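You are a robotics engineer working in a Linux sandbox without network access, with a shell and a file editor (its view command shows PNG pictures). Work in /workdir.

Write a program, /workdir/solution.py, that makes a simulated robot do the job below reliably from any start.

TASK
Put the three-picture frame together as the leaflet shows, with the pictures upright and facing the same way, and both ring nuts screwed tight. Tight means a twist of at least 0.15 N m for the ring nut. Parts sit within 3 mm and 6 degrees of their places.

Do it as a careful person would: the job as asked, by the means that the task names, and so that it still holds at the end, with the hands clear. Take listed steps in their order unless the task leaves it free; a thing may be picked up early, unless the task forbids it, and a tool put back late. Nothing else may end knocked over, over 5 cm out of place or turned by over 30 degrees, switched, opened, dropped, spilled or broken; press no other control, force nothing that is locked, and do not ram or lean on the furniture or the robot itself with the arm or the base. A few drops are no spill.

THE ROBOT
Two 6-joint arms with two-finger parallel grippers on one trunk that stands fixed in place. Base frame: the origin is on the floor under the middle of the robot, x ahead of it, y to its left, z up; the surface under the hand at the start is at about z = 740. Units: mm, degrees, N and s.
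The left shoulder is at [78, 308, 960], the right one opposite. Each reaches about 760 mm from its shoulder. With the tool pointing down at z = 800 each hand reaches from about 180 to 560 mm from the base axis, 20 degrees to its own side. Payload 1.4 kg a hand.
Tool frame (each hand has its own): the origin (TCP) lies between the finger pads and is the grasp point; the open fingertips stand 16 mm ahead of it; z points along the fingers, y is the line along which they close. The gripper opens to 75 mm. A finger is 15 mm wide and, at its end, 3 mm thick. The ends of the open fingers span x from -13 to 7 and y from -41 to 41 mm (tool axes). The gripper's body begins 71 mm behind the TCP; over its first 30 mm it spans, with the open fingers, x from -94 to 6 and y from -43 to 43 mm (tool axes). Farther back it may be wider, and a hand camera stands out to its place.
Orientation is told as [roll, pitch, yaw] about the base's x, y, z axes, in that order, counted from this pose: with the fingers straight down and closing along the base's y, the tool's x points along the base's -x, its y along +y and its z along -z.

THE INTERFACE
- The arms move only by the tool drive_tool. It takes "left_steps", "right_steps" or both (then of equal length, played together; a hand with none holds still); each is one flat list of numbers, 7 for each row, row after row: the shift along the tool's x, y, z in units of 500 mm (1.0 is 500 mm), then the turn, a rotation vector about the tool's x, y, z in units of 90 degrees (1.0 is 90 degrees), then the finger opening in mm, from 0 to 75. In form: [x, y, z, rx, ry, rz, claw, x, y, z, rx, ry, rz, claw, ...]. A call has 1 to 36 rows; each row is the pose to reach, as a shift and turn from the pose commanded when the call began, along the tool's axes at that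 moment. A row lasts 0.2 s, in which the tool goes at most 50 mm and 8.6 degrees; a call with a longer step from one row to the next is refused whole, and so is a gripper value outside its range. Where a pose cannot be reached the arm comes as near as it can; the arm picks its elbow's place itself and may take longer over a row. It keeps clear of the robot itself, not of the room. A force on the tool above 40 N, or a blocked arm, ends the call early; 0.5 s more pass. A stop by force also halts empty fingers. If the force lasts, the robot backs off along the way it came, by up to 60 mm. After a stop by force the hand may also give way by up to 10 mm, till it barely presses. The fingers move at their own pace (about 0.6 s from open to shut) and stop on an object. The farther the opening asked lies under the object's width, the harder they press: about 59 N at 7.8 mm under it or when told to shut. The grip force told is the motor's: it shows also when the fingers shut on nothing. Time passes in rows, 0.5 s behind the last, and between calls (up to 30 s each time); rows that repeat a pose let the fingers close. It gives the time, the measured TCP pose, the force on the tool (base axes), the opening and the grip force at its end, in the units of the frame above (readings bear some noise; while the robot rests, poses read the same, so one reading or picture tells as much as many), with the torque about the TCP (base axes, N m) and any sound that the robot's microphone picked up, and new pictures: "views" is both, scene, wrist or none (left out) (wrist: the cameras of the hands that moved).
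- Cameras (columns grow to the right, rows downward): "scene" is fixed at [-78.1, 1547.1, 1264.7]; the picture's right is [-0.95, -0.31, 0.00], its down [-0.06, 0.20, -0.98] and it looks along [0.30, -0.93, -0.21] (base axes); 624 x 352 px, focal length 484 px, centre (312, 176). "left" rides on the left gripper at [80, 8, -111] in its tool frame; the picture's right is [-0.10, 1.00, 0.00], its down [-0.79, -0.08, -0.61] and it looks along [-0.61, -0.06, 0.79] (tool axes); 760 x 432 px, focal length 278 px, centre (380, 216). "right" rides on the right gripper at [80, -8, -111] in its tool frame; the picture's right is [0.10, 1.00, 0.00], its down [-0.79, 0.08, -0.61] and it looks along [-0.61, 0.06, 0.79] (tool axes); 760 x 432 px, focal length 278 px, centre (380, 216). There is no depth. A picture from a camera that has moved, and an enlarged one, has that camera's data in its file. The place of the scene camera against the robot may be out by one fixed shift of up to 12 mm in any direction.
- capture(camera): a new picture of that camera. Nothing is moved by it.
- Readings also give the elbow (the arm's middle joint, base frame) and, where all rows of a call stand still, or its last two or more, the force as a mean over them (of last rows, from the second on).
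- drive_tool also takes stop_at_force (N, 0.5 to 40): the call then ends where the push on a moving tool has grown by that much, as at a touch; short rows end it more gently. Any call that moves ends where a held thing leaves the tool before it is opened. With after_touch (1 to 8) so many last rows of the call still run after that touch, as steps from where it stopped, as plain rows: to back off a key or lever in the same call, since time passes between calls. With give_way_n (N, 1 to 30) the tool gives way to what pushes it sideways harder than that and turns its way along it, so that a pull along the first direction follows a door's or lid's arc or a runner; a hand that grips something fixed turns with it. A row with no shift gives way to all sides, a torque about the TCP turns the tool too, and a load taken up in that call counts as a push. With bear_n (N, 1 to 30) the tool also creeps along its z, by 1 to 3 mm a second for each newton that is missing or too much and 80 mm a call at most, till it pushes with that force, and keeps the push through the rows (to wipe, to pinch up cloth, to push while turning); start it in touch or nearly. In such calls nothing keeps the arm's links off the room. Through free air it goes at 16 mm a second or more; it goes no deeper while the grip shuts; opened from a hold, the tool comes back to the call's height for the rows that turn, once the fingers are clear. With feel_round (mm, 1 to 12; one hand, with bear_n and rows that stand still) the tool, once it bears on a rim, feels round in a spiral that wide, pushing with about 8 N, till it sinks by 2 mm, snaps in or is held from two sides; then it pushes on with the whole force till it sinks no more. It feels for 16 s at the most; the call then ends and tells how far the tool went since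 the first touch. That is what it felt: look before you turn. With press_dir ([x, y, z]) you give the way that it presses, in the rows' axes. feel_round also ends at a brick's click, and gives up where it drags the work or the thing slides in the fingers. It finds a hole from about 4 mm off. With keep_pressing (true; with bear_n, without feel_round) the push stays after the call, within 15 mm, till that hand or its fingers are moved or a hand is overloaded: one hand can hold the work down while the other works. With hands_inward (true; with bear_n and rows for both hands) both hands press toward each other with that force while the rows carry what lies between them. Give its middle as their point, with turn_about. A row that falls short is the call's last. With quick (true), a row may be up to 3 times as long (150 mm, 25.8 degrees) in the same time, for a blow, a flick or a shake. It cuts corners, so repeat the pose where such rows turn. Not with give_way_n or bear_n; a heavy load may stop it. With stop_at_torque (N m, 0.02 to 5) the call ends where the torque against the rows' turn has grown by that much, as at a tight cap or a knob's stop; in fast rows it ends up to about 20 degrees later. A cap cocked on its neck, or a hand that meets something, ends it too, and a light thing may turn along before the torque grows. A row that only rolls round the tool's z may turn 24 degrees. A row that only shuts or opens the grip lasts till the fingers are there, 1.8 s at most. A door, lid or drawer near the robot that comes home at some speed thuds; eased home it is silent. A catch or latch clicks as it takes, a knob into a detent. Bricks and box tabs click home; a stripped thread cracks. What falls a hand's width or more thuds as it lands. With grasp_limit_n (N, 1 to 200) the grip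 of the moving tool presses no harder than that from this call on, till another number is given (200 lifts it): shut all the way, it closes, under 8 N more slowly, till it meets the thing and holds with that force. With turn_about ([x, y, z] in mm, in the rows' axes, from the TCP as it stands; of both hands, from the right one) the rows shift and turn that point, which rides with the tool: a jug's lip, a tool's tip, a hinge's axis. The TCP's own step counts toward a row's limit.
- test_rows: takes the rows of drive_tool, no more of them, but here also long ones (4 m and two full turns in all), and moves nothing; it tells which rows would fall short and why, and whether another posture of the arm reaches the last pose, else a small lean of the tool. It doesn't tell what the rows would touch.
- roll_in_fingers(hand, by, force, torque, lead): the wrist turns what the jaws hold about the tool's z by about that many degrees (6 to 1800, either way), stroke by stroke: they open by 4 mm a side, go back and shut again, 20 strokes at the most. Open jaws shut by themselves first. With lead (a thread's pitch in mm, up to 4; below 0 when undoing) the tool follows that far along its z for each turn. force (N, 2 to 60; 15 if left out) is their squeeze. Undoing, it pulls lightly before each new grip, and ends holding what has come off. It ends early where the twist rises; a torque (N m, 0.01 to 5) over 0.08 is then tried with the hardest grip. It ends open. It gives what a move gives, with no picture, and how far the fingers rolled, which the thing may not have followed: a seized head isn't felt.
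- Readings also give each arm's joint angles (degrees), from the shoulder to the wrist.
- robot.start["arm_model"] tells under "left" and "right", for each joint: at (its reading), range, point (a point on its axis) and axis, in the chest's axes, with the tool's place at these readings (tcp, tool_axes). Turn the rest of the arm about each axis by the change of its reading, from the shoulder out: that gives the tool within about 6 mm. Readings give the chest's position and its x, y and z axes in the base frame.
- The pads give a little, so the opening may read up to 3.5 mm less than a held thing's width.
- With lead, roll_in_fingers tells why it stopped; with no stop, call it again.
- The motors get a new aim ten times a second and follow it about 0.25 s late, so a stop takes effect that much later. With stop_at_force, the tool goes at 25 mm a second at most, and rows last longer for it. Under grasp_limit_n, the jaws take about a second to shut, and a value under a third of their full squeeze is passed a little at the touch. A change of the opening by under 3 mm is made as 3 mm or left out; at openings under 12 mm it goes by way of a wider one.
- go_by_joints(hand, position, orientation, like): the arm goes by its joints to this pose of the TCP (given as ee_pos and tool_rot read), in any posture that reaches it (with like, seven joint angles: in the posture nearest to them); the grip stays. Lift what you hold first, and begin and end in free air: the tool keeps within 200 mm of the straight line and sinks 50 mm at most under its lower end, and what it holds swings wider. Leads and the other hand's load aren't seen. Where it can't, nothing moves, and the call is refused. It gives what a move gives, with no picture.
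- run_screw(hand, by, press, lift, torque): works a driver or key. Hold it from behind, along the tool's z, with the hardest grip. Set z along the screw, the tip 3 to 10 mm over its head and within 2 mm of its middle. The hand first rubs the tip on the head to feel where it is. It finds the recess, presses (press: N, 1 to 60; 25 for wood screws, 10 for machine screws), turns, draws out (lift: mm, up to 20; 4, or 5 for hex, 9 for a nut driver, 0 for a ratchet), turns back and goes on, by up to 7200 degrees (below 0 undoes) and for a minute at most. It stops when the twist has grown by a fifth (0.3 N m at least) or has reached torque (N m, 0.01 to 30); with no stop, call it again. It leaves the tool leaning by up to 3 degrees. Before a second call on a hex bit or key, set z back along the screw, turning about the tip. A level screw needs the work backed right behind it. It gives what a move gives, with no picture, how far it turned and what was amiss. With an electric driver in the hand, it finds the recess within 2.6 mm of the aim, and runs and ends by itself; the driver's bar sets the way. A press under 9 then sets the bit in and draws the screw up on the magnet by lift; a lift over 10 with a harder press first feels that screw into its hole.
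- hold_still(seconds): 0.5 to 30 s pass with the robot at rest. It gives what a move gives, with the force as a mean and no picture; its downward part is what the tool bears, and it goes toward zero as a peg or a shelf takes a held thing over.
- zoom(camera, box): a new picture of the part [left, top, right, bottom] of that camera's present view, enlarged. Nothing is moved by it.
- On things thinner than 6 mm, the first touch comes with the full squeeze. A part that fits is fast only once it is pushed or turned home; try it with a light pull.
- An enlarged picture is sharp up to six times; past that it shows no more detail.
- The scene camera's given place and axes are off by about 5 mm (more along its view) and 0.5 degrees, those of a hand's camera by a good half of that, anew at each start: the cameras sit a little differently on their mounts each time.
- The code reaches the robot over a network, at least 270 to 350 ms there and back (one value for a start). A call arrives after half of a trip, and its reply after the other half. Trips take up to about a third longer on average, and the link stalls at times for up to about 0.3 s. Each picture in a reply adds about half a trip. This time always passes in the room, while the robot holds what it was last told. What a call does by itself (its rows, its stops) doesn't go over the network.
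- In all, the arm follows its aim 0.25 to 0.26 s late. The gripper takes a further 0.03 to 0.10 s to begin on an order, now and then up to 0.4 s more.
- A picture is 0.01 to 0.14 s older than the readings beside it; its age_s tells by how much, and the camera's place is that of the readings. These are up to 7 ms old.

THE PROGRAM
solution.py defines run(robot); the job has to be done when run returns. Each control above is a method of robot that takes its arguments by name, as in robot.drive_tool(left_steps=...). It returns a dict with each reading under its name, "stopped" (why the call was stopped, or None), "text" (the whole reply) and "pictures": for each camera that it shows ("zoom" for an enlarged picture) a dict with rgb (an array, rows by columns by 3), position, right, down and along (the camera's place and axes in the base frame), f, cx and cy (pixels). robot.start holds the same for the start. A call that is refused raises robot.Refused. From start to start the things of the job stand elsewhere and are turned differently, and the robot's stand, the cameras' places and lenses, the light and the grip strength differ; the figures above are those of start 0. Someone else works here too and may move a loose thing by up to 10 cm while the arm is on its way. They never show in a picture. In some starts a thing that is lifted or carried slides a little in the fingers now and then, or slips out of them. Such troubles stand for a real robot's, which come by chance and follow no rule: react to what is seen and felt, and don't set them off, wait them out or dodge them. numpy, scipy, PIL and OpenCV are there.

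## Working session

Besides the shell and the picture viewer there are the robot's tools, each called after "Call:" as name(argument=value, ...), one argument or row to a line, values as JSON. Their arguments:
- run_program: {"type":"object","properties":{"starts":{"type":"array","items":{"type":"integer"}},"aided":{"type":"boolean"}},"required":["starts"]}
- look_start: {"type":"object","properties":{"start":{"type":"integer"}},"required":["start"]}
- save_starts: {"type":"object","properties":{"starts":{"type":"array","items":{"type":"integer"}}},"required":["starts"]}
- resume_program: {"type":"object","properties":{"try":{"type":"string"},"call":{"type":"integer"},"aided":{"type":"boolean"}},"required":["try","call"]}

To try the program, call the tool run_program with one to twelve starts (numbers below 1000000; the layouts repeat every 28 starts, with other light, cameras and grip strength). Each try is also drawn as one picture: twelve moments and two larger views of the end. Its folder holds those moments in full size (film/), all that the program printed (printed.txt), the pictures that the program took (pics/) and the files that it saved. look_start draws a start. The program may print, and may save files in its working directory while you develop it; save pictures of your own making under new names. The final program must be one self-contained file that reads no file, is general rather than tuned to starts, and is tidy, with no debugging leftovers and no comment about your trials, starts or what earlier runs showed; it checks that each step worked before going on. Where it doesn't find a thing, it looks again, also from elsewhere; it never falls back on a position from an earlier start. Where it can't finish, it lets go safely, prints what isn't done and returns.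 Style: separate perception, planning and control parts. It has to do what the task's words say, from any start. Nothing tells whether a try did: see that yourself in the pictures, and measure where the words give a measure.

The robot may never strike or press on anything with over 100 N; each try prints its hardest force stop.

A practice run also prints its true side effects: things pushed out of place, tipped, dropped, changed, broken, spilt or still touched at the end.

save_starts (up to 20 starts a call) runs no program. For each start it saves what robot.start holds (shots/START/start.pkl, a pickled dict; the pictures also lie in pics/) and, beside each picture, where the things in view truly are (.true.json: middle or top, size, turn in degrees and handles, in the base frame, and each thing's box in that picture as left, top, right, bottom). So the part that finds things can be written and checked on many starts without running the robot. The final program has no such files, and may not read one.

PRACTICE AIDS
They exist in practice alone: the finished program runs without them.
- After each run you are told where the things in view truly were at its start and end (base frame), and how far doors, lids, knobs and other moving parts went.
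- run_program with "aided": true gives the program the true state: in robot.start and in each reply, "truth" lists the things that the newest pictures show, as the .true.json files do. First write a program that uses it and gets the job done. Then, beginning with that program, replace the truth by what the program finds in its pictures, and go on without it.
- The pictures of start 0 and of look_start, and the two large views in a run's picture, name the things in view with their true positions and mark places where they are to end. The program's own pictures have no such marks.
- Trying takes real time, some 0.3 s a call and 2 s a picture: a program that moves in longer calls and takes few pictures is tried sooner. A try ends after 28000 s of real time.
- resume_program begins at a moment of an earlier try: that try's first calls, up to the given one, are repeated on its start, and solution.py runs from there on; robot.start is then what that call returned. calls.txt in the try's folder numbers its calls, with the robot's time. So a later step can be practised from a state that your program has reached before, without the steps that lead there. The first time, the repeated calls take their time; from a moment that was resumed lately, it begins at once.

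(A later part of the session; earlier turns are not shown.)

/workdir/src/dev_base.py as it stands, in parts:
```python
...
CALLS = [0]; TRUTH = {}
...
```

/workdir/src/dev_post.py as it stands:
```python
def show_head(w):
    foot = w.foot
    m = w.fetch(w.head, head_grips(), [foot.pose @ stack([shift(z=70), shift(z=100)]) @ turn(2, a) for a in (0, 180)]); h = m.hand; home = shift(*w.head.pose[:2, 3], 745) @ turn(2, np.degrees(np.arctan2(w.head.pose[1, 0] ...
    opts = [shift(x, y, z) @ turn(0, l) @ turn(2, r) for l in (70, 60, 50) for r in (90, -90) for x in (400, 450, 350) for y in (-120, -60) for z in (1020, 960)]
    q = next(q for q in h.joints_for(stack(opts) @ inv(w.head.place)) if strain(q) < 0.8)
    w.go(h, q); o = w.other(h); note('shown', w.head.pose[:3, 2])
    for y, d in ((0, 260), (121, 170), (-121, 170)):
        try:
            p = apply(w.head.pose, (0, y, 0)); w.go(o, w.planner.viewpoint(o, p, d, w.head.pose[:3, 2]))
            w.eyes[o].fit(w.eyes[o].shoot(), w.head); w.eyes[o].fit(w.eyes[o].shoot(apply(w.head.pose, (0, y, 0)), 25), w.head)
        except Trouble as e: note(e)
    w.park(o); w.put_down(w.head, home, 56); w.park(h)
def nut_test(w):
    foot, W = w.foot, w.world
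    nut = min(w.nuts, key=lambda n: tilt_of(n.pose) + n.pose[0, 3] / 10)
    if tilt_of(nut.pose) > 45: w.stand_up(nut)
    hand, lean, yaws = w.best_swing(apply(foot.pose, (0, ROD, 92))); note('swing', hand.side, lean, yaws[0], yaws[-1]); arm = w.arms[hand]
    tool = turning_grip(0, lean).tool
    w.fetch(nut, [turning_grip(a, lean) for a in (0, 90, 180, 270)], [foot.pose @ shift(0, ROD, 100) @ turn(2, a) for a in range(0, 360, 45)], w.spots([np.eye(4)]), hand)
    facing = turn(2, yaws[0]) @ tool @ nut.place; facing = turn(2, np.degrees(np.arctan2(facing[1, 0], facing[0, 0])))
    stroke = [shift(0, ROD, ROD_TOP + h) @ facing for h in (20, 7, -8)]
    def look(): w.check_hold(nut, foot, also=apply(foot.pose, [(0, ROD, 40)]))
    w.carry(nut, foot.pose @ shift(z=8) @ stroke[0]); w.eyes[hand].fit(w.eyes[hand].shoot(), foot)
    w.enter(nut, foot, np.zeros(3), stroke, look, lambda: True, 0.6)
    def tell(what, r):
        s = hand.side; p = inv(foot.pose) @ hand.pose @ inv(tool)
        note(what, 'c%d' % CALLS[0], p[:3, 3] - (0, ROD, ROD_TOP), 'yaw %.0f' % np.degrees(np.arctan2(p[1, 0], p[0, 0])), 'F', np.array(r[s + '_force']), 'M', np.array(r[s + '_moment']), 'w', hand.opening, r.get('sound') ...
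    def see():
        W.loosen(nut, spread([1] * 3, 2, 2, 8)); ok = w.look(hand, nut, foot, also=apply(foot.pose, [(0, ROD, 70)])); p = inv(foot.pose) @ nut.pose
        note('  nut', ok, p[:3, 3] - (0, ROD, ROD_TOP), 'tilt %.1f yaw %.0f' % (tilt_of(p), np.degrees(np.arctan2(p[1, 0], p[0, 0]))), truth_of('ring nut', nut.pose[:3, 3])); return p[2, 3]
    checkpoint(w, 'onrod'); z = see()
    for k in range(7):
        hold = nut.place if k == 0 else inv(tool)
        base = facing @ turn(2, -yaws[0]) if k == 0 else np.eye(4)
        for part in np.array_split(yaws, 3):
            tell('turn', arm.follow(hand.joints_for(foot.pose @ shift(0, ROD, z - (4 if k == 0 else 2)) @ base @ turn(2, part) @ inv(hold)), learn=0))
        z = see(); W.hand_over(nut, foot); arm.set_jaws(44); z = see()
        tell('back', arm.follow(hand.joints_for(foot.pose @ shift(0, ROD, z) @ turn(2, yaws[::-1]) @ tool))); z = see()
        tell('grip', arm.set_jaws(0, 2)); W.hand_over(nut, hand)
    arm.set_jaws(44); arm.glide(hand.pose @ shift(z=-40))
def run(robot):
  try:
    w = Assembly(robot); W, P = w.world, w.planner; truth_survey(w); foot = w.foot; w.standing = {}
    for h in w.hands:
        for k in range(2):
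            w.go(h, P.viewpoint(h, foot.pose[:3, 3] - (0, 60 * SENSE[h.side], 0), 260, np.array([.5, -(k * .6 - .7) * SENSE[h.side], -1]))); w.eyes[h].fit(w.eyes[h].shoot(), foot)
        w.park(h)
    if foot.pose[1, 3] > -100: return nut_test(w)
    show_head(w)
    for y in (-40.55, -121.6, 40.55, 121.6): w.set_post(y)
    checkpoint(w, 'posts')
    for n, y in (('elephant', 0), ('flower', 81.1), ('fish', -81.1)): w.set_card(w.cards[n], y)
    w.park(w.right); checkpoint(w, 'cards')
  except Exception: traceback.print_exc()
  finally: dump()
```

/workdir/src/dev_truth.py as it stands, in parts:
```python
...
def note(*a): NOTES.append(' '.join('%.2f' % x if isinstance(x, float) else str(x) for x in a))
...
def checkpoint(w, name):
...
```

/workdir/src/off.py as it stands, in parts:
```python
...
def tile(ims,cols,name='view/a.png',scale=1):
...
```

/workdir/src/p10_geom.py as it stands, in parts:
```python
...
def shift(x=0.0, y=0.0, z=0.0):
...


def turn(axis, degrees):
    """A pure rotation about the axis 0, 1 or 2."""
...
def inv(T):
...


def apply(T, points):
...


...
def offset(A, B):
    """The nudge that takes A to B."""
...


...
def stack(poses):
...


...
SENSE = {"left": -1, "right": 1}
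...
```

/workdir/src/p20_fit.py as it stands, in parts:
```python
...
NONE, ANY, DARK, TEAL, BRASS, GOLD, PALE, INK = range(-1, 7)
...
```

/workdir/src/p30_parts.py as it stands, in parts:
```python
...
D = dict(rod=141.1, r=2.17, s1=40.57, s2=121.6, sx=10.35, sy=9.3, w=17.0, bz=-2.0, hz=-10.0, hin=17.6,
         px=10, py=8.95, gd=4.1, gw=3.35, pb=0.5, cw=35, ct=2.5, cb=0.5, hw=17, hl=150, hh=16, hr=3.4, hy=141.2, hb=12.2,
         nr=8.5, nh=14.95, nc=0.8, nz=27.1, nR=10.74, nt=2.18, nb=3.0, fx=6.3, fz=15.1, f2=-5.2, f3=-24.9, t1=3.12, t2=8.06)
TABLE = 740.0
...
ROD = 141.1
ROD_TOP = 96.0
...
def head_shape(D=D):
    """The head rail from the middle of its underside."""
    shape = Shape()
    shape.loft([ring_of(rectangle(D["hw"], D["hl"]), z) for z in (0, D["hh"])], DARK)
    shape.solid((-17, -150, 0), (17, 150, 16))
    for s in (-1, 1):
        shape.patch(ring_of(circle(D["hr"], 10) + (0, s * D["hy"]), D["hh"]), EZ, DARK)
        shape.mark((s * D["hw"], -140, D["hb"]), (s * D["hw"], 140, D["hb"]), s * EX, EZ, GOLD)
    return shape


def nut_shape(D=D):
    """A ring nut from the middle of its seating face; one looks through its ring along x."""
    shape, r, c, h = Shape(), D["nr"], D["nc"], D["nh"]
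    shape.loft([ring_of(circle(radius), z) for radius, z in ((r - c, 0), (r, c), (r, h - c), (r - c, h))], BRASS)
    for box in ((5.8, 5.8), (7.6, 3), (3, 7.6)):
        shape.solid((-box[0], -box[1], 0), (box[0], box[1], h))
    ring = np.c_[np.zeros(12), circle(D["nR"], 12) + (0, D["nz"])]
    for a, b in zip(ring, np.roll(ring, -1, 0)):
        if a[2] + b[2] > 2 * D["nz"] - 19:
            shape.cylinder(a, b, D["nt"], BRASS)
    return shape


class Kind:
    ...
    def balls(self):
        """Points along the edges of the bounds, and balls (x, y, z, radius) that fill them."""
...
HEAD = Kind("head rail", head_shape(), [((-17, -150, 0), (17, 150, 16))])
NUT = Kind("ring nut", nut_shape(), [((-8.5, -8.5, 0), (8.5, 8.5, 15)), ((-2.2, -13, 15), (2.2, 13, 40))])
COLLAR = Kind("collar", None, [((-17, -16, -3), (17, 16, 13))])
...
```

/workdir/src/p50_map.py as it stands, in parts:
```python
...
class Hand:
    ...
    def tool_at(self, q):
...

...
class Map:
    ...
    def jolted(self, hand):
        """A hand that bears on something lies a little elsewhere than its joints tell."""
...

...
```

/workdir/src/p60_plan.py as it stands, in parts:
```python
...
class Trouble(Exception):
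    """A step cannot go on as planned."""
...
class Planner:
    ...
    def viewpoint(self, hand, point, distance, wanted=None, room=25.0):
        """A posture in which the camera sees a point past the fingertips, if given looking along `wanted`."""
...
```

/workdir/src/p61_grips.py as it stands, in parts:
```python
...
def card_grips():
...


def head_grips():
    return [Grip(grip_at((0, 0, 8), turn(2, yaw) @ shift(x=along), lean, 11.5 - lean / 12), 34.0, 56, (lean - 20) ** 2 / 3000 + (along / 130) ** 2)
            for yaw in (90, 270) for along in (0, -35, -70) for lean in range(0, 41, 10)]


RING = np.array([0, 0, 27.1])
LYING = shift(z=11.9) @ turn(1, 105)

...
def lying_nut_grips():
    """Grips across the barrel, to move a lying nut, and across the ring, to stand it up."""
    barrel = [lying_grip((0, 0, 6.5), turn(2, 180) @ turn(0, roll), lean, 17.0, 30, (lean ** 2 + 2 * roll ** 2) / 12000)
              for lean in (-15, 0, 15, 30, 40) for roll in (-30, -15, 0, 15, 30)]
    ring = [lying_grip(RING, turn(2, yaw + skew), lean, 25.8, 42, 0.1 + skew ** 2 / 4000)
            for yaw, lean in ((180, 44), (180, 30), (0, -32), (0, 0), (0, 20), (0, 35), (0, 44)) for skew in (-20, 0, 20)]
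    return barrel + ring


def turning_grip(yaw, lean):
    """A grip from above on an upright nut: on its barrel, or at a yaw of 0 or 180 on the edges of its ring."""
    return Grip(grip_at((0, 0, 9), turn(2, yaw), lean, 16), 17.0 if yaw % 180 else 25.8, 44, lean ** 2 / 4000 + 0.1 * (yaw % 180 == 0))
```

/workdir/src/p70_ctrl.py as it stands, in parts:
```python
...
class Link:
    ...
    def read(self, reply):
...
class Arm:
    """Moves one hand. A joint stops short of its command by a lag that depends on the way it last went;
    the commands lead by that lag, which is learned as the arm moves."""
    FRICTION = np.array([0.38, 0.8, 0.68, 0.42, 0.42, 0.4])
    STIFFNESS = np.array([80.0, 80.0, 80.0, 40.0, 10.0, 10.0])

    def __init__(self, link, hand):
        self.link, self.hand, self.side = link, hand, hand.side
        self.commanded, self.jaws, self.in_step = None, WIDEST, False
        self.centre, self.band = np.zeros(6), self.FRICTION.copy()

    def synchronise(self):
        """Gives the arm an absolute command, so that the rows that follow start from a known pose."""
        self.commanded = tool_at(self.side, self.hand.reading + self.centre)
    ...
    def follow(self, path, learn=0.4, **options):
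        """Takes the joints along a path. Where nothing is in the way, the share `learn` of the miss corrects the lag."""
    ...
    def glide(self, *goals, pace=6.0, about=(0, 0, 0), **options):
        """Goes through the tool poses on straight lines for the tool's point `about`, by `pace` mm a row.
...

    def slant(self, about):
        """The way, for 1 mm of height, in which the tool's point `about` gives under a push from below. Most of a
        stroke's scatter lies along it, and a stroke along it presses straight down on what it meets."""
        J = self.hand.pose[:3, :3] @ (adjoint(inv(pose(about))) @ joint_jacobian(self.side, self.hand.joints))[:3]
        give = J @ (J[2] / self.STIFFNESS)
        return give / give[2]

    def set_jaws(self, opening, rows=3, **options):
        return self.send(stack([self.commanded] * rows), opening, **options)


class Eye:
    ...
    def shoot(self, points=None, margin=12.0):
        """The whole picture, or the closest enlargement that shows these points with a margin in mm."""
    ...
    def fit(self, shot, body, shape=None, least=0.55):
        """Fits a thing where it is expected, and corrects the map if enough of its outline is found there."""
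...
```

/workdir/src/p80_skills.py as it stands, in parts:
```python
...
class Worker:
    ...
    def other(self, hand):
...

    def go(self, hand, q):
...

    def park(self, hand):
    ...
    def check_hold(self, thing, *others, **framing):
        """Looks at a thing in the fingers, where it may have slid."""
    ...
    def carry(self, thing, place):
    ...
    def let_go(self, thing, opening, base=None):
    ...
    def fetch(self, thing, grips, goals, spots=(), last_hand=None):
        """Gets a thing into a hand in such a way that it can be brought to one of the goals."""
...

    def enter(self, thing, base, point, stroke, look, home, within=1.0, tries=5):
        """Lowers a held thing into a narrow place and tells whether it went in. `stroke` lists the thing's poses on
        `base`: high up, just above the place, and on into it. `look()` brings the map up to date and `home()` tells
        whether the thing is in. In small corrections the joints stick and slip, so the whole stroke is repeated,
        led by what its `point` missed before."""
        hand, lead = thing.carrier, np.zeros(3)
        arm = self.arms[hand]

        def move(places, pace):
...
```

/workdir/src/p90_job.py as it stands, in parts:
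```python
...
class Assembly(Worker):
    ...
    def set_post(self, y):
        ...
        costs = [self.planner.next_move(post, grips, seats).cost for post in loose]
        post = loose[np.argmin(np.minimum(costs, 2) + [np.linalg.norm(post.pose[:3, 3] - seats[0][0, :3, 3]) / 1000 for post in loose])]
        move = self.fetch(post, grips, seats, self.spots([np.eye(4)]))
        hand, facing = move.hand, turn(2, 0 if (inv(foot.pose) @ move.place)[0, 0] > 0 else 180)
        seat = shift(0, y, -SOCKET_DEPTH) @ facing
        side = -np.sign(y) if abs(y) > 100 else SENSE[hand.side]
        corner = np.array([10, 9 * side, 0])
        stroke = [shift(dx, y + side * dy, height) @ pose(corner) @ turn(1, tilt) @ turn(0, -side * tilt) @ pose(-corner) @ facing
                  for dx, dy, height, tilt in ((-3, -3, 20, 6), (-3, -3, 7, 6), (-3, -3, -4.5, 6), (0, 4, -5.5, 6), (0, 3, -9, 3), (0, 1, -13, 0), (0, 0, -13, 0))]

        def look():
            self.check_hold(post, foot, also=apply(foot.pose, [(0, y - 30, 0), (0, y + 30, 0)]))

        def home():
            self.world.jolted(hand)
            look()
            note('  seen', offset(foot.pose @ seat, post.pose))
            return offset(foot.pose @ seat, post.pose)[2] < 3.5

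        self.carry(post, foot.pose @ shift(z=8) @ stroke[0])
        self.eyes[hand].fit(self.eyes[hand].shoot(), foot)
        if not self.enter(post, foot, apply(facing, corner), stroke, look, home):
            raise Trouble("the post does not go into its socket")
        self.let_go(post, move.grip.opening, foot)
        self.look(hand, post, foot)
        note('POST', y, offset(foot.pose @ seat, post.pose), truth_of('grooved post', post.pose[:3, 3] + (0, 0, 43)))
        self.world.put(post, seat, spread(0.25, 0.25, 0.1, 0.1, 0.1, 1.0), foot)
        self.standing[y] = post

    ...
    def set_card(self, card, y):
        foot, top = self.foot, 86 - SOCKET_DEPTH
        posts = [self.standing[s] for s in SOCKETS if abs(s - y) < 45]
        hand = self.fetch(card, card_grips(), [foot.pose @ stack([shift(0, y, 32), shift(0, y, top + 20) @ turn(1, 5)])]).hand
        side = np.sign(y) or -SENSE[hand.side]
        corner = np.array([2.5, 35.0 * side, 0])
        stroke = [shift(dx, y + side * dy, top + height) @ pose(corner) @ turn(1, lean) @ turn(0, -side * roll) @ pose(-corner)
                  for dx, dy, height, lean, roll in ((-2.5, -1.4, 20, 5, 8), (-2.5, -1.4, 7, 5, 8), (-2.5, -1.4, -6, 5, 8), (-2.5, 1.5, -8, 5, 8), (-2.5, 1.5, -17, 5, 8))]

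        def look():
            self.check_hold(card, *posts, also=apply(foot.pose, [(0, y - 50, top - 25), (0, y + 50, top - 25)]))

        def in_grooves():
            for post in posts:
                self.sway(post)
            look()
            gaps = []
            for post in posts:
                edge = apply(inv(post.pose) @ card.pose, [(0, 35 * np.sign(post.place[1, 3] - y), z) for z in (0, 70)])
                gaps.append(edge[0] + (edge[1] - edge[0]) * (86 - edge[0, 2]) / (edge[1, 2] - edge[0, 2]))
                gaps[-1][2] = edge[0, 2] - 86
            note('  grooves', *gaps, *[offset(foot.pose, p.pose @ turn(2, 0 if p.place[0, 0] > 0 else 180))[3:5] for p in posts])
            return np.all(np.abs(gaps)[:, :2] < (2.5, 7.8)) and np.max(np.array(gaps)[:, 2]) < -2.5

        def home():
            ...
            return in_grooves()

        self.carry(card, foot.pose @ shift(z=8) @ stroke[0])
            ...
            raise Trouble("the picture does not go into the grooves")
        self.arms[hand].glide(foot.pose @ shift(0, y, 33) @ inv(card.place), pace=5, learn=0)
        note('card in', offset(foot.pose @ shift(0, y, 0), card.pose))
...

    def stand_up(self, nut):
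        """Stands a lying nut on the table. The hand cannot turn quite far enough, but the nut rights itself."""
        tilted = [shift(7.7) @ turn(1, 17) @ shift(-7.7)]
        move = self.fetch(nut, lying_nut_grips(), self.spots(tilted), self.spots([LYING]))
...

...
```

View /workdir/view/a.png

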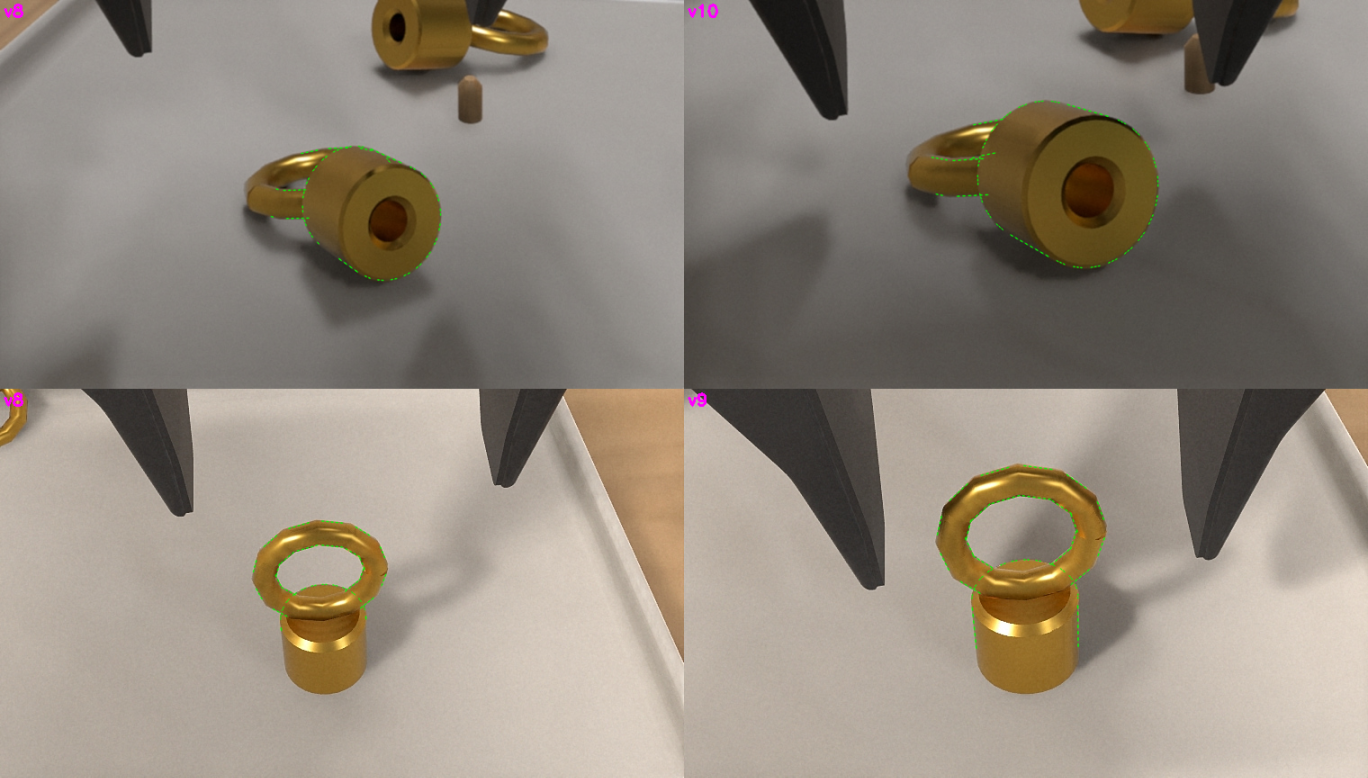

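```bash
cd /workdir && python3 - <<'E'
p='src/p30_parts.py'; s=open(p).read()
s=s.replace("nr=8.5, nh=14.95, nc=0.8, nz=27.1, nR=10.74, nt=2.18,","nr=7.95, nh=13.95, nc=0.75, nz=25.2, nR=10.0, nt=2.03,")
s=s.replace("((5.8, 5.8), (7.6, 3), (3, 7.6))","((5.4, 5.4), (7.1, 2.8), (2.8, 7.1))").replace('2 * D["nz"] - 19','2 * D["nz"] - 17.5')
s=s.replace("[((-8.5, -8.5, 0), (8.5, 8.5, 15)), ((-2.2, -13, 15), (2.2, 13, 40))]","[((-8, -8, 0), (8, 8, 14)), ((-2, -12, 14), (2, 12, 37))]")
s=s.replace('''for z in (0, D["hh"])], DARK)''','''for z in (0, D["hh"])], DARK, ANY)''')
open(p,'w').write(s)
p='src/p61_grips.py'; s=open(p).read()
s=s.replace("27.1","25.2").replace("shift(z=11.9)","shift(z=11.15)").replace("25.8","24.0").replace("17.0, 30","16.0, 30").replace("17.0 if yaw","16.0 if yaw").replace("(0, 0, 6.5)","(0, 0, 6)").replace("(0, 0, 9), turn(2, yaw)","(0, 0, 8), turn(2, yaw)")
open(p,'w').write(s)

p='src/p70_ctrl.py'; s=open(p).read()
i=s.index("    def slant(self, about):"); j=s.index("    def set_jaws(")
s=s[:i]+'''    def trim(self, step):
        """Turns some joints by small angles. Each swings out first, so that it always comes in from the same side."""
        out = -np.array([1.2, 1.8, 1.8, 2, 2, 2.5]) * (step != 0)
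        self.follow(self.hand.joints + step + np.outer((0.7, 1, 1, 0.75, 0.5, 0.3, 0.15, 0.05, 0), out), learn=0.7)

    def dip(self, degrees):
        """Lowers the tool by the shoulder alone: the other joints stay stuck, so the way is known exactly."""
        self.follow(self.hand.joints + np.outer(np.linspace(0.2, 1, 5), degrees * np.eye(6)[1]), learn=0)

'''+s[j:]
s=s.replace("    STIFFNESS = np.array([80.0, 80.0, 80.0, 40.0, 10.0, 10.0])\n","")
open(p,'w').write(s)

p='src/p80_skills.py'; s=open(p).read()
i=s.index('    def enter(')
s=s[:i]+'''    def aim(self, thing, base, place, points, look, within, height=8.0):
        """Hovers a held thing over its pose `place` on `base`, such that a dip of the shoulder brings its `points`
        `within` so many mm (along x and y) of where they are then. `look()` brings the map up to date.
        Returns the degrees of dip for each mm, and the height that the thing hovers at."""
        hand = thing.carrier
        arm, joints = self.arms[hand], [0, 1, 2, 5][:2 + len(points)]

        def misses(q):
            now, lower = (apply(inv(base.pose) @ hand.tool_at(q + dip * np.eye(6)[1]) @ thing.place, points) for dip in (0, 1))
            away = now - apply(place, points)
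            aside = (away - (lower - now) * away[:, 2:] / (lower - now)[:, 2:])[:, :2]
            return np.r_[(aside / within).ravel(), (away[:, 2].min() - height) / 3], (now - lower)[:, 2].mean()

        arm.glide(*(base.pose @ shift(z=np.array([height + 10, height + 2])) @ place @ inv(thing.place)), about=apply(thing.place, points).mean(0))
        look()
        trims, fresh = 0, True
        while trims < 14:
            miss = misses(hand.joints)[0]
            note('  aim', trims, 'seen' if fresh else '    ', miss[:-1].reshape(-1, 2).ravel() * np.tile(within, len(points)), 'h %.1f' % (height + 3 * miss[-1]), offset(base.pose @ place, thing.pose)[3:])
            if np.abs(miss).max() < 1 + 0.06 * trims:
                if fresh:
                    break
                look()
                fresh = True
                continue
            J = np.array([misses(hand.joints + 0.1 * np.eye(6)[k])[0] - miss for k in joints]).T / 0.1
            choices = [list(some) for count in range(1, len(joints) + 1) for some in itertools.combinations(range(len(joints)), count)]
            steps = [-np.linalg.solve(J[:, some].T @ J[:, some] + 0.05 * np.eye(len(some)), J[:, some].T @ miss) for some in choices]
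            best = np.argmin([np.linalg.norm(miss + J[:, some] @ step) + 0.3 * len(some) for some, step in zip(choices, steps)])
            step = np.eye(6)[joints][choices[best]].T @ np.clip(steps[best], -3, 3)
            before = hand.joints
            arm.trim(step)
            note('      trim', step, hand.joints - before - step)
            trims, fresh = trims + 1, False
        miss, sink = misses(hand.joints)
        return 1 / sink, height + 3 * miss[-1]

    def peck(self, thing, base, place, points, look, within, depth):
        rate, height = self.aim(thing, base, place, points, look, within)
        self.arms[thing.carrier].dip(rate * (height + depth))
        note('  PECK c%d' % CALLS[0], *(apply(inv(base.pose) @ thing.pose, points) - apply(place, points)))

    def lower(self, thing, base, places, about=(0, 0, 0), pace=4.0):
        self.arms[thing.carrier].glide(*(base.pose @ stack(places) @ inv(thing.place)), about=apply(thing.place, about), pace=pace, learn=0)
'''
open(p,'w').write(s)

p='src/p90_job.py'; s=open(p).read()
s=s.replace("((-3, -3, 20, 6), (-3, -3, 7, 6), (-3, -3, -4.5, 6),","((-3, -3, 0, 6),")
i=s.index("        def home():\n            self.world.jolted(hand)"); j=s.index("        self.let_go(post, move.grip.opening, foot)")
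s=s[:i]+'''        self.carry(post, foot.pose @ shift(z=28) @ stroke[0])
        self.eyes[hand].fit(self.eyes[hand].shoot(), foot)
        for _ in range(5):
            self.peck(post, foot, stroke[0], apply(facing, [corner]), look, (1.3, 1.3), 4.5)
            self.lower(post, foot, stroke[1:], apply(facing, corner))
            self.world.jolted(hand)
            look()
            note('  seen', offset(foot.pose @ seat, post.pose))
            if offset(foot.pose @ seat, post.pose)[2] < 3.5:
                break
            self.arms[hand].glide(shift(z=22) @ hand.pose, pace=8, learn=0)
        else:
            raise Trouble("the post does not go into its socket")
'''+s[j:]
i=s.index("        hand = self.fetch(card"); j=s.index("        def look():\n            self.check_hold(card")
s=s[:i]+'''        hand = self.fetch(card, card_grips(), [foot.pose @ shift(0, y, np.array([32, top + 20]))]).hand
        corners = np.array([(0, -35, 0), (0, 35, 0)], float)

'''+s[j:]
i=s.index("        def home():\n            if not in_grooves"); j=s.index("        self.arms[hand].glide(foot.pose @ shift(0, y, 33)")
s=s[:i]+'''        self.carry(card, foot.pose @ shift(0, y, top + 28))
        shot = self.eyes[hand].shoot()
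        for body in (foot, *posts):
            self.eyes[hand].fit(shot, body)
        for attempt in range(8):
            look()
            a, b = (apply(inv(foot.pose) @ post.pose, (0, 0, 86)) for post in posts)
            mouth = shift(*(a + b)[:2] / 2, top) @ turn(2, np.degrees(np.arctan2(a[0] - b[0], b[1] - a[1])))
            note('  mouth', a, b)
            self.peck(card, foot, mouth, corners, look, (0.5, 0.4), 4.5)
            if in_grooves():
                self.lower(card, foot, [shift(0, y, top - 16)])
                if in_grooves() and not AGAIN(attempt):
                    break
            self.lower(card, foot, [shift(0, y, top + 20)], pace=8)
        else:
            raise Trouble("the picture does not go into the grooves")
'''+s[j:]
s=s.replace("np.max(np.array(gaps)[:, 2]) < -2.5","np.max(np.array(gaps)[:, 2]) < -1.5")
s=s.replace("shift(7.7) @ turn(1, 17) @ shift(-7.7)","shift(7.2) @ turn(1, 17) @ shift(-7.2)")
s=s.replace("    def stand_up(self, nut):",'''    def set_head(self):
        foot, head = self.foot, self.head
        move = self.fetch(head, head_grips(), [foot.pose @ shift(z=np.array([70, 120])) @ turn(2, yaw) for yaw in (0, 180)])
        hand, facing = move.hand, turn(2, 0 if (inv(foot.pose) @ move.place)[0, 0] > 0 else 180)
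        watcher, holes = self.other(hand), np.array([(0, -ROD, 0), (0, ROD, 0)])
        eye = self.eyes[watcher]

        def look():
            for points in (np.r_[apply(head.pose, head.kind.balls[:, :3]), apply(foot.pose, holes)], *apply(foot.pose, holes[:, None] + [(0, 0, 55), (0, 0, 125)])):
                shot = eye.shoot(points, 15)
                for body in (foot, head):
                    eye.fit(shot, body)

        def heights():
            self.world.jolted(hand)
            look()
            note('  ends', *(apply(inv(foot.pose) @ head.pose @ facing, holes) - holes))
            return apply(inv(foot.pose) @ head.pose, holes)[:, 2]

        self.carry(head, foot.pose @ shift(z=ROD_TOP + 25) @ facing)
        self.check_hold(head, foot)
        for wanted in ((0.6, 0.8, -0.7), (1, 0.25, -0.35)):
            self.go(watcher, self.planner.viewpoint(watcher, apply(foot.pose, (0, -30 * SENSE[watcher.side], 70)), 270, np.array(wanted) * (1, SENSE[watcher.side], 1)))
            look()
        for _ in range(6):
            self.peck(head, foot, shift(z=ROD_TOP) @ facing, holes, look, (0.9, 0.7), 9)
            if heights().max() < ROD_TOP - 4:
                break
            self.lower(head, foot, [shift(z=ROD_TOP + 20) @ facing], pace=8)
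        else:
            raise Trouble("the head rail does not go onto the rods")
        for dx, dy in ((0, 0), (-2, 0), (2, 0), (0, 3), (0, -3), (-2, 3), (-2, -3), (2, 3), (2, -3)):
            self.lower(head, foot, [shift(dx, dy, z) @ facing for z in (82, 65)])
            if heights().max() < 72.5:
                break
        else:
            raise Trouble("the head rail does not go onto the posts")
        self.let_go(head, move.grip.opening, foot)
        heights()
        self.park(watcher)

    def stand_up(self, nut):''')
open(p,'w').write(s)

p='src/dev_post.py'; s=open(p).read()
i=s.index("def show_head"); j=s.index("def nut_test")
s=s[:i]+"def AGAIN(attempt): return attempt < 1\n"+s[j:]
s=s.replace("    show_head(w)\n","").replace("checkpoint(w, 'cards')","checkpoint(w, 'cards'); w.set_head(); checkpoint(w, 'head')")
s=s.replace("    stroke = [shift(0, ROD, ROD_TOP + h) @ facing for h in (20, 7, -8)]\n","    mouth = shift(0, ROD, ROD_TOP) @ facing\n").replace("foot.pose @ shift(z=8) @ stroke[0]","foot.pose @ shift(z=28) @ mouth")
s=s.replace("w.enter(nut, foot, np.zeros(3), stroke, look, lambda: True, 0.6)","w.peck(nut, foot, mouth, np.zeros((1, 3)), look, (0.6, 0.6), 7)")
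open(p,'w').write(s)
E
./mk.sh src/dev_truth.py src/dev_post.py
```

```text
(no output)
```

Call:
run_program(
  starts=[4,13,11],
  aided=true,
)

```text
start 4: the program ran to its end; ended at 776 s after 398 calls; force stops 0; side effects: none; picture: runs/020_start4/film.png
truly, at the start (base frame, mm): grooved post middle [377.0, 236.0, 788.0], turned -94.0 degrees; grooved post middle [371.0, 146.0, 788.0], turned -94.0 degrees; grooved post middle [447.0, 231.0, 788.0], turned -94.0 degrees; grooved post middle [441.0, 141.0, 788.0], turned -94.0 degrees; small flower picture middle [471.0, -499.0, 780.0], turned -94.0 degrees; small elephant picture middle [371.0, -492.0, 780.0], turned -94.0 degrees; small fish picture middle [571.0, -505.0, 780.0], turned -94.0 degrees; head rail middle [478.0, -401.0, 753.0], turned -4.0 degrees; ring nut middle [589.0, 131.0, 751.0], turned -65.0 degrees; ring nut middle [572.0, 195.0, 751.0], turned -30.0 degrees; foot rail middle [515.0, -130.0, 815.0], turned -90.0 degrees; frame holder middle [515.0, -130.0, 753.0], turned -90.0 degrees; small picture tray middle [474.0, -463.0, 749.0], turned -94.0 degrees; frame post tray middle [473.0, 179.0, 748.0], turned -94.0 degrees
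truly, at the end (base frame, mm): grooved post middle [515.0, -9.0, 810.0], turned 90.0 degrees; grooved post middle [515.0, -90.0, 810.0], turned -90.0 degrees; small flower picture middle [515.0, -49.0, 812.0], turned -90.0 degrees; small elephant picture middle [515.0, -130.0, 812.0], turned -90.0 degrees; small fish picture middle [515.0, -211.0, 812.0], turned -91.0 degrees; head rail middle [515.0, -130.0, 856.0], turned 90.0 degrees; ring nut middle [589.0, 131.0, 751.0], turned -65.0 degrees; ring nut middle [572.0, 195.0, 751.0], turned -30.0 degrees; foot rail middle [515.0, -130.0, 815.0], turned -90.0 degrees; frame holder middle [515.0, -130.0, 753.0], turned -90.0 degrees; small picture tray middle [474.0, -463.0, 749.0], turned -94.0 degrees; picture frame leaflet middle [832.0, -46.0, 873.0], turned -95.0 degrees; frame post tray middle [473.0, 179.0, 748.0], turned -94.0 degrees

start 13: the program ran to its end; ended at 80 s after 39 calls; force stops 0; side effects: tf nut2 is still touched; picture: runs/020_start13/film.png
truly, at the start (base frame, mm): grooved post middle [349.0, 263.0, 788.0], turned -88.0 degrees; grooved post middle [352.0, 173.0, 788.0], turned -88.0 degrees; grooved post middle [419.0, 265.0, 788.0], turned -88.0 degrees; grooved post middle [422.0, 175.0, 788.0], turned -88.0 degrees; small flower picture middle [429.0, -426.0, 780.0], turned -90.0 degrees; small elephant picture middle [329.0, -426.0, 780.0], turned -90.0 degrees; small fish picture middle [529.0, -426.0, 780.0], turned -90.0 degrees; head rail middle [429.0, -328.0, 753.0], turned 0.0 degrees; ring nut middle [527.0, 153.0, 751.0], turned -43.0 degrees; ring nut middle [537.0, 216.0, 751.0], turned 41.0 degrees; foot rail middle [465.0, -80.0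, 815.0], turned -90.0 degrees; frame holder middle [465.0, -80.0, 753.0], turned -90.0 degrees; small picture tray middle [429.0, -390.0, 749.0], turned -90.0 degrees; frame post tray middle [451.0, 216.0, 748.0], turned -88.0 degrees
truly, at the end (base frame, mm): grooved post middle [349.0, 263.0, 788.0], turned -88.0 degrees; grooved post middle [352.0, 173.0, 788.0], turned -88.0 degrees; grooved post middle [419.0, 265.0, 788.0], turned -88.0 degrees; grooved post middle [422.0, 175.0, 788.0], turned -88.0 degrees; small flower picture middle [429.0, -426.0, 780.0], turned -90.0 degrees; small elephant picture middle [329.0, -426.0, 780.0], turned -90.0 degrees; small fish picture middle [529.0, -426.0, 780.0], turned -90.0 degrees; head rail middle [429.0, -328.0, 753.0], turned 0.0 degrees; ring nut middle [527.0, 153.0, 751.0], turned -43.0 degrees; ring nut middle [535.0, 217.0, 752.0], turned 54.0 degrees; frame post tray middle [451.0, 216.0, 748.0], turned -88.0 degrees; foot rail middle [465.0, -80.0, 815.0], turned -90.0 degrees; frame holder middle [465.0, -80.0, 753.0], turned -90.0 degrees; small picture tray middle [429.0, -390.0, 749.0], turned -90.0 degrees; picture frame leaflet middle [783.0, -86.0, 873.0], turned -76.0 degrees
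Traceback (most recent call last):
  File "solution.py", line 1584, in run
    if foot.pose[1, 3] > -100: return nut_test(w)
                                      ~~~~~~~~^^^
  File "solution.py", line 1552, in nut_test
    if tilt_of(nut.pose) > 45: w.stand_up(nut)
                               ~~~~~~~~~~^^^^^
  File "solution.py", line 1446, in stand_up
    move = self.fetch(nut, lying_nut_grips(), self.spots(tilted), self.spots([LYING]))
  File "solution.py", line 1251, in fetch
    self.take(move.hand, thing, move.grip)
    ~~~~~~~~~^^^^^^^^^^^^^^^^^^^^^^^^^^^^^
  File "solution.py", line 1208, in take
    raise Trouble(f"the {thing.kind.name} is not in the fingers")
<run_path>.Trouble: the ring nut is not in the fingers

start 11: the program ran to its end; ended at 270 s after 119 calls; force stops 0; side effects: none; picture: runs/020_start11/film.png
truly, at the start (base frame, mm): grooved post middle [404.0, 319.0, 788.0], turned -89.0 degrees; grooved post middle [406.0, 229.0, 788.0], turned -89.0 degrees; grooved post middle [474.0, 321.0, 788.0], turned -89.0 degrees; grooved post middle [476.0, 231.0, 788.0], turned -89.0 degrees; small flower picture middle [479.0, -392.0, 780.0], turned -84.0 degrees; small elephant picture middle [380.0, -401.0, 780.0], turned -84.0 degrees; small fish picture middle [579.0, -382.0, 780.0], turned -84.0 degrees; head rail middle [470.0, -294.0, 753.0], turned 6.0 degrees; ring nut middle [653.0, 322.0, 752.0], turned 19.0 degrees; ring nut middle [576.0, 233.0, 763.0], turned -89.0 degrees; small picture tray middle [476.0, -356.0, 749.0], turned -84.0 degrees; frame post tray middle [505.0, 271.0, 748.0], turned -89.0 degrees
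truly, at the end (base frame, mm): grooved post middle [404.0, 319.0, 788.0], turned -89.0 degrees; grooved post middle [406.0, 229.0, 788.0], turned -89.0 degrees; grooved post middle [474.0, 321.0, 788.0], turned -89.0 degrees; grooved post middle [476.0, 231.0, 788.0], turned -89.0 degrees; small flower picture middle [479.0, -392.0, 780.0], turned -84.0 degrees; small elephant picture middle [380.0, -401.0, 780.0], turned -84.0 degrees; small fish picture middle [579.0, -382.0, 780.0], turned -84.0 degrees; head rail middle [470.0, -294.0, 753.0], turned 6.0 degrees; ring nut middle [653.0, 322.0, 752.0], turned 19.0 degrees; ring nut middle [581.0, 67.0, 746.0], turned 34.0 degrees; foot rail middle [515.0, -30.0, 815.0], turned -90.0 degrees; frame holder middle [515.0, -30.0, 753.0], turned -90.0 degrees; frame post tray middle [505.0, 271.0, 748.0], turned -89.0 degrees; picture frame leaflet middle [831.0, 7.0, 873.0], turned -101.0 degrees; small picture tray middle [476.0, -356.0, 749.0], turned -84.0 degrees
```

```bash
cd /workdir; ./nt 020_start4 | grep -v 'near\|^take\|^move\|put down\|trim' | cut -c1-125 | tail -100
```

```text
CHECKPOINT posts call 208
  mouth [-0.04 -40.57 75.99] [0.22 40.46 75.99]
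  aim 0 seen [-1.36 -1.05 -1.27 -0.98] h 12.2 [-0.05 -0.12 0.07]
  aim 1      [1.25 1.26 1.04 1.31] h 8.3 [0.02 -0.07 0.25]
  aim 2      [0.51 1.21 0.35 1.24] h 7.3 [0.10 -0.05 0.19]
  aim 3      [1.60 0.81 1.55 0.83] h 8.6 [0.27 -0.41 0.09]
  aim 4      [1.63 0.44 1.66 0.44] h 8.7 [0.40 -0.57 -0.01]
  aim 5      [3.20 1.49 3.18 1.48] h 9.4 [0.56 -1.06 0.02]
  aim 6      [1.56 0.30 1.56 0.28] h 7.3 [0.54 -0.89 -0.03]
  aim 7      [0.42 0.55 0.33 0.52] h 7.6 [0.63 -1.11 0.03]
  aim 7 seen [0.48 0.05 0.42 0.02] h 7.8 [0.64 -1.35 0.01]
  PECK c232 [0.67 0.06 -4.73] [0.71 0.06 -4.60]
  grooves [0.51 5.95 -4.47] [0.70 -5.51 -4.40] [0.12 -0.03] [0.02 0.02]
  grooves [0.11 7.29 -13.37] [-0.21 -5.55 -13.11] [0.21 2.28] [-0.80 2.70]
  mouth [2.57 -40.62 75.98] [2.83 41.43 75.97]
  aim 0 seen [1.07 0.63 1.44 0.68] h 12.0 [0.13 -0.49 -0.21]
  aim 1      [2.26 0.60 2.38 0.65] h 7.1 [-0.12 -0.23 0.00]
  aim 2      [1.32 1.07 1.32 1.11] h 8.2 [0.02 -0.48 0.09]
  aim 3      [0.82 0.39 0.96 0.41] h 6.2 [0.12 -0.41 -0.08]
  aim 4      [3.69 1.74 3.81 1.74] h 10.6 [0.53 -1.27 -0.09]
  aim 5      [1.10 0.68 1.17 0.67] h 7.2 [0.36 -0.87 -0.06]
  aim 6      [3.12 1.09 2.83 1.09] h 9.7 [0.45 -1.39 0.25]
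  aim 7      [0.18 0.09 -0.09 0.10] h 6.8 [0.29 -0.91 0.23]
  aim 7 seen [0.02 0.10 -0.24 0.10] h 7.0 [0.30 -0.85 0.23]
  PECK c248 [2.14 0.94 0.91] [1.83 0.94 1.06]
  grooves [2.99 6.92 1.03] [2.87 -4.61 1.13] [-0.04 0.92] [-0.20 0.94]
  mouth [1.38 -40.66 76.00] [1.43 41.00 75.99]
  aim 0 seen [-0.54 -0.29 -0.52 -0.25] h 12.9 [0.23 -0.62 0.07]
  aim 1      [0.69 0.52 0.57 0.55] h 5.7 [0.07 -0.04 0.14]
  aim 2      [2.19 0.39 2.24 0.40] h 9.6 [0.38 -0.72 -0.02]
  aim 3      [0.99 0.93 1.06 0.93] h 9.0 [0.48 -0.65 -0.05]
  aim 4      [1.54 0.96 1.86 0.95] h 10.6 [0.64 -0.77 -0.27]
  aim 5      [-2.15 -0.79 -2.00 -0.79] h 5.4 [0.22 0.08 -0.11]
  aim 6      [0.42 0.75 0.48 0.73] h 8.3 [0.57 -0.49 -0.06]
  aim 7      [-0.97 0.09 -0.88 0.07] h 5.9 [0.48 -0.12 -0.11]
  aim 8      [1.01 1.20 1.12 1.16] h 8.1 [0.72 -0.56 -0.14]
  aim 9      [-0.46 0.83 -0.37 0.78] h 5.4 [0.65 -0.15 -0.14]
  aim 10      [1.37 0.98 1.67 0.92] h 9.8 [0.98 -0.89 -0.32]
  aim 11      [0.74 0.46 0.62 0.41] h 7.0 [0.77 -0.57 0.02]
  aim 11 seen [0.31 0.14 0.18 0.10] h 6.9 [0.68 -0.54 0.05]
  PECK c266 [-0.46 0.02 -5.17] [-0.39 0.02 -4.93]
  grooves [0.16 5.95 -5.08] [0.20 -5.50 -4.84] [0.07 0.39] [-0.02 0.45]
  grooves [-0.11 5.94 -18.52] [-0.03 -5.62 -18.06] [0.15 0.23] [-0.02 0.38]
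card in [1.42 0.46 33.58 0.41 0.23 -0.23]
CARD 0 [-0.00 -0.00 0.76 -0.00 -0.59 0.14] [0.03 0.23] [-0.19 0.38]
  mouth [0.52 40.63 76.00] [0.24 121.66 76.01]
  aim 0 seen [-0.46 -0.02 -0.02 0.02] h 10.6 [0.45 -0.38 -0.30]
  PECK c291 [-0.57 0.31 -0.99] [-0.31 0.31 -1.17]
  grooves [-0.66 5.80 -0.55] [-0.12 4.85 -0.73] [-0.14 0.20] [0.25 -0.26]
  mouth [0.31 40.60 76.00] [-0.10 121.53 75.97]
  aim 0 seen [-1.93 -0.78 -1.26 -0.74] h 8.0 [0.27 -0.35 -0.50]
  aim 1      [0.24 -0.25 0.21 -0.18] h 10.2 [0.15 -0.81 0.12]
  aim 1 seen [0.06 -0.69 0.09 -0.62] h 10.1 [0.14 -0.88 0.07]
  aim 2      [0.24 0.89 0.20 0.94] h 9.4 [0.28 -0.89 0.10]
  aim 3      [0.17 -0.44 0.30 -0.40] h 8.4 [0.29 -0.78 -0.05]
  aim 3 seen [-0.27 -0.15 -0.14 -0.11] h 8.2 [0.30 -0.77 -0.05]
  PECK c302 [-0.27 0.02 -3.29] [-0.21 0.02 -3.61]
  grooves [0.71 5.84 -3.29] [-0.47 5.57 -3.60] [0.20 -0.54] [0.09 -0.54]
  grooves [1.08 6.59 -13.77] [-0.96 4.75 -13.70] [0.19 0.02] [0.13 -0.01]
card in [1.24 0.11 33.91 -0.00 -0.32 0.06]
CARD 81.10 [0.29 0.00 0.67 -0.08 -0.85 0.13] [0.03 0.18] [-0.07 0.00]
  mouth [0.05 -121.62 75.99] [0.33 -40.62 75.99]
  aim 0 seen [-2.12 0.30 -2.35 0.29] h 13.2 [0.48 -0.59 0.19]
  aim 1      [-0.50 0.06 -0.59 0.05] h 7.3 [0.35 -0.01 0.05]
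  aim 2      [1.20 0.12 1.25 0.11] h 10.0 [0.48 -0.39 -0.06]
  aim 3      [0.71 0.51 0.65 0.50] h 9.9 [0.48 -0.31 0.02]
  aim 4      [-2.01 1.17 -2.09 1.15] h 4.3 [0.35 0.47 0.03]
  aim 5      [0.29 -1.35 0.62 -1.37] h 9.2 [0.55 -0.41 -0.32]
  aim 6      [1.00 -0.40 1.23 -0.43] h 9.2 [0.62 -0.55 -0.25]
  aim 7      [1.65 0.89 1.65 0.87] h 9.2 [0.62 -0.74 -0.07]
  aim 8      [0.51 0.08 0.49 0.06] h 7.4 [0.54 -0.47 -0.04]
  aim 8 seen [0.30 0.04 0.23 0.01] h 7.4 [0.58 -0.55 -0.01]
  PECK c333 [-0.44 -0.24 -4.26] [-0.46 -0.24 -3.95]
  grooves [-0.42 -5.59 -4.05] [0.01 -5.74 -3.71] [0.14 -0.63] [0.08 -0.20]
  grooves [-0.35 -5.90 -15.74] [0.17 -5.57 -15.18] [0.19 0.04] [0.04 0.36]
  mouth [0.29 -121.92 76.00] [0.63 -40.35 76.00]
  aim 0 seen [-1.55 -0.27 -1.65 -0.28] h 12.2 [0.46 -0.10 0.07]
  aim 1      [0.25 0.05 0.10 0.04] h 6.0 [0.33 0.40 0.10]
  aim 1 seen [-0.07 0.25 -0.20 0.23] h 5.8 [0.34 0.44 0.08]
  PECK c343 [-0.79 0.06 -5.24] [-0.86 0.06 -5.18]
  grooves [-0.10 -5.89 -4.89] [-0.28 -5.48 -4.84] [0.13 -0.46] [0.10 -0.02]
  grooves [-0.56 -6.39 -16.09] [0.09 -5.48 -15.47] [0.17 0.87] [-0.18 1.39]
card in [2.12 0.54 43.36 0.50 -0.70 -0.22]
CARD -81.10 [-0.01 0.00 0.68 0.11 -0.85 -0.50] [-0.03 -0.06] [-0.18 0.24]
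CHECKPOINT cards call 351
  aim 0 seen [-3.06 -1.06 -2.28 -1.21] h 3.6 [0.53 -0.19 0.28]
  aim 1      [-0.83 -0.74 -0.74 -0.88] h 4.8 [0.47 0.22 0.13]
  aim 2      [1.08 0.12 1.49 -0.02] h 8.8 [0.35 0.80 0.19]
  aim 3      [-2.12 -0.95 -1.96 -1.12] h 2.0 [0.64 -0.12 0.17]
  aim 4      [1.93 1.17 2.50 1.02] h 8.6 [0.43 1.26 0.24]
  aim 5      [1.01 0.66 1.81 0.50] h 9.2 [0.46 1.34 0.29]
  aim 6      [1.12 0.46 1.74 0.29] h 7.6 [0.54 1.23 0.26]
  aim 7      [-0.22 -0.45 -1.02 -0.65] h 6.7 [0.71 1.00 0.00]
  aim 7 seen [0.06 -0.78 -1.05 -0.99] h 7.0 [0.72 1.14 -0.06]
  PECK c385 [-0.28 -0.71 -9.92] [-0.51 -0.66 -4.63]
  ends [-0.07 -0.37 90.52] [0.54 -0.43 84.88]
  ends [0.54 0.36 70.61] [1.73 0.36 70.43]
  ends [0.49 0.46 70.87] [1.99 0.46 69.94]
CHECKPOINT head call 398
  v228 r foot rail z1.0 sup 0.00 0 LOST [0.00    v232 l foot rail z6.0 sup 0.94 6 LOST [0.07    v256 l foot rail z6.0 sup 0.9
```

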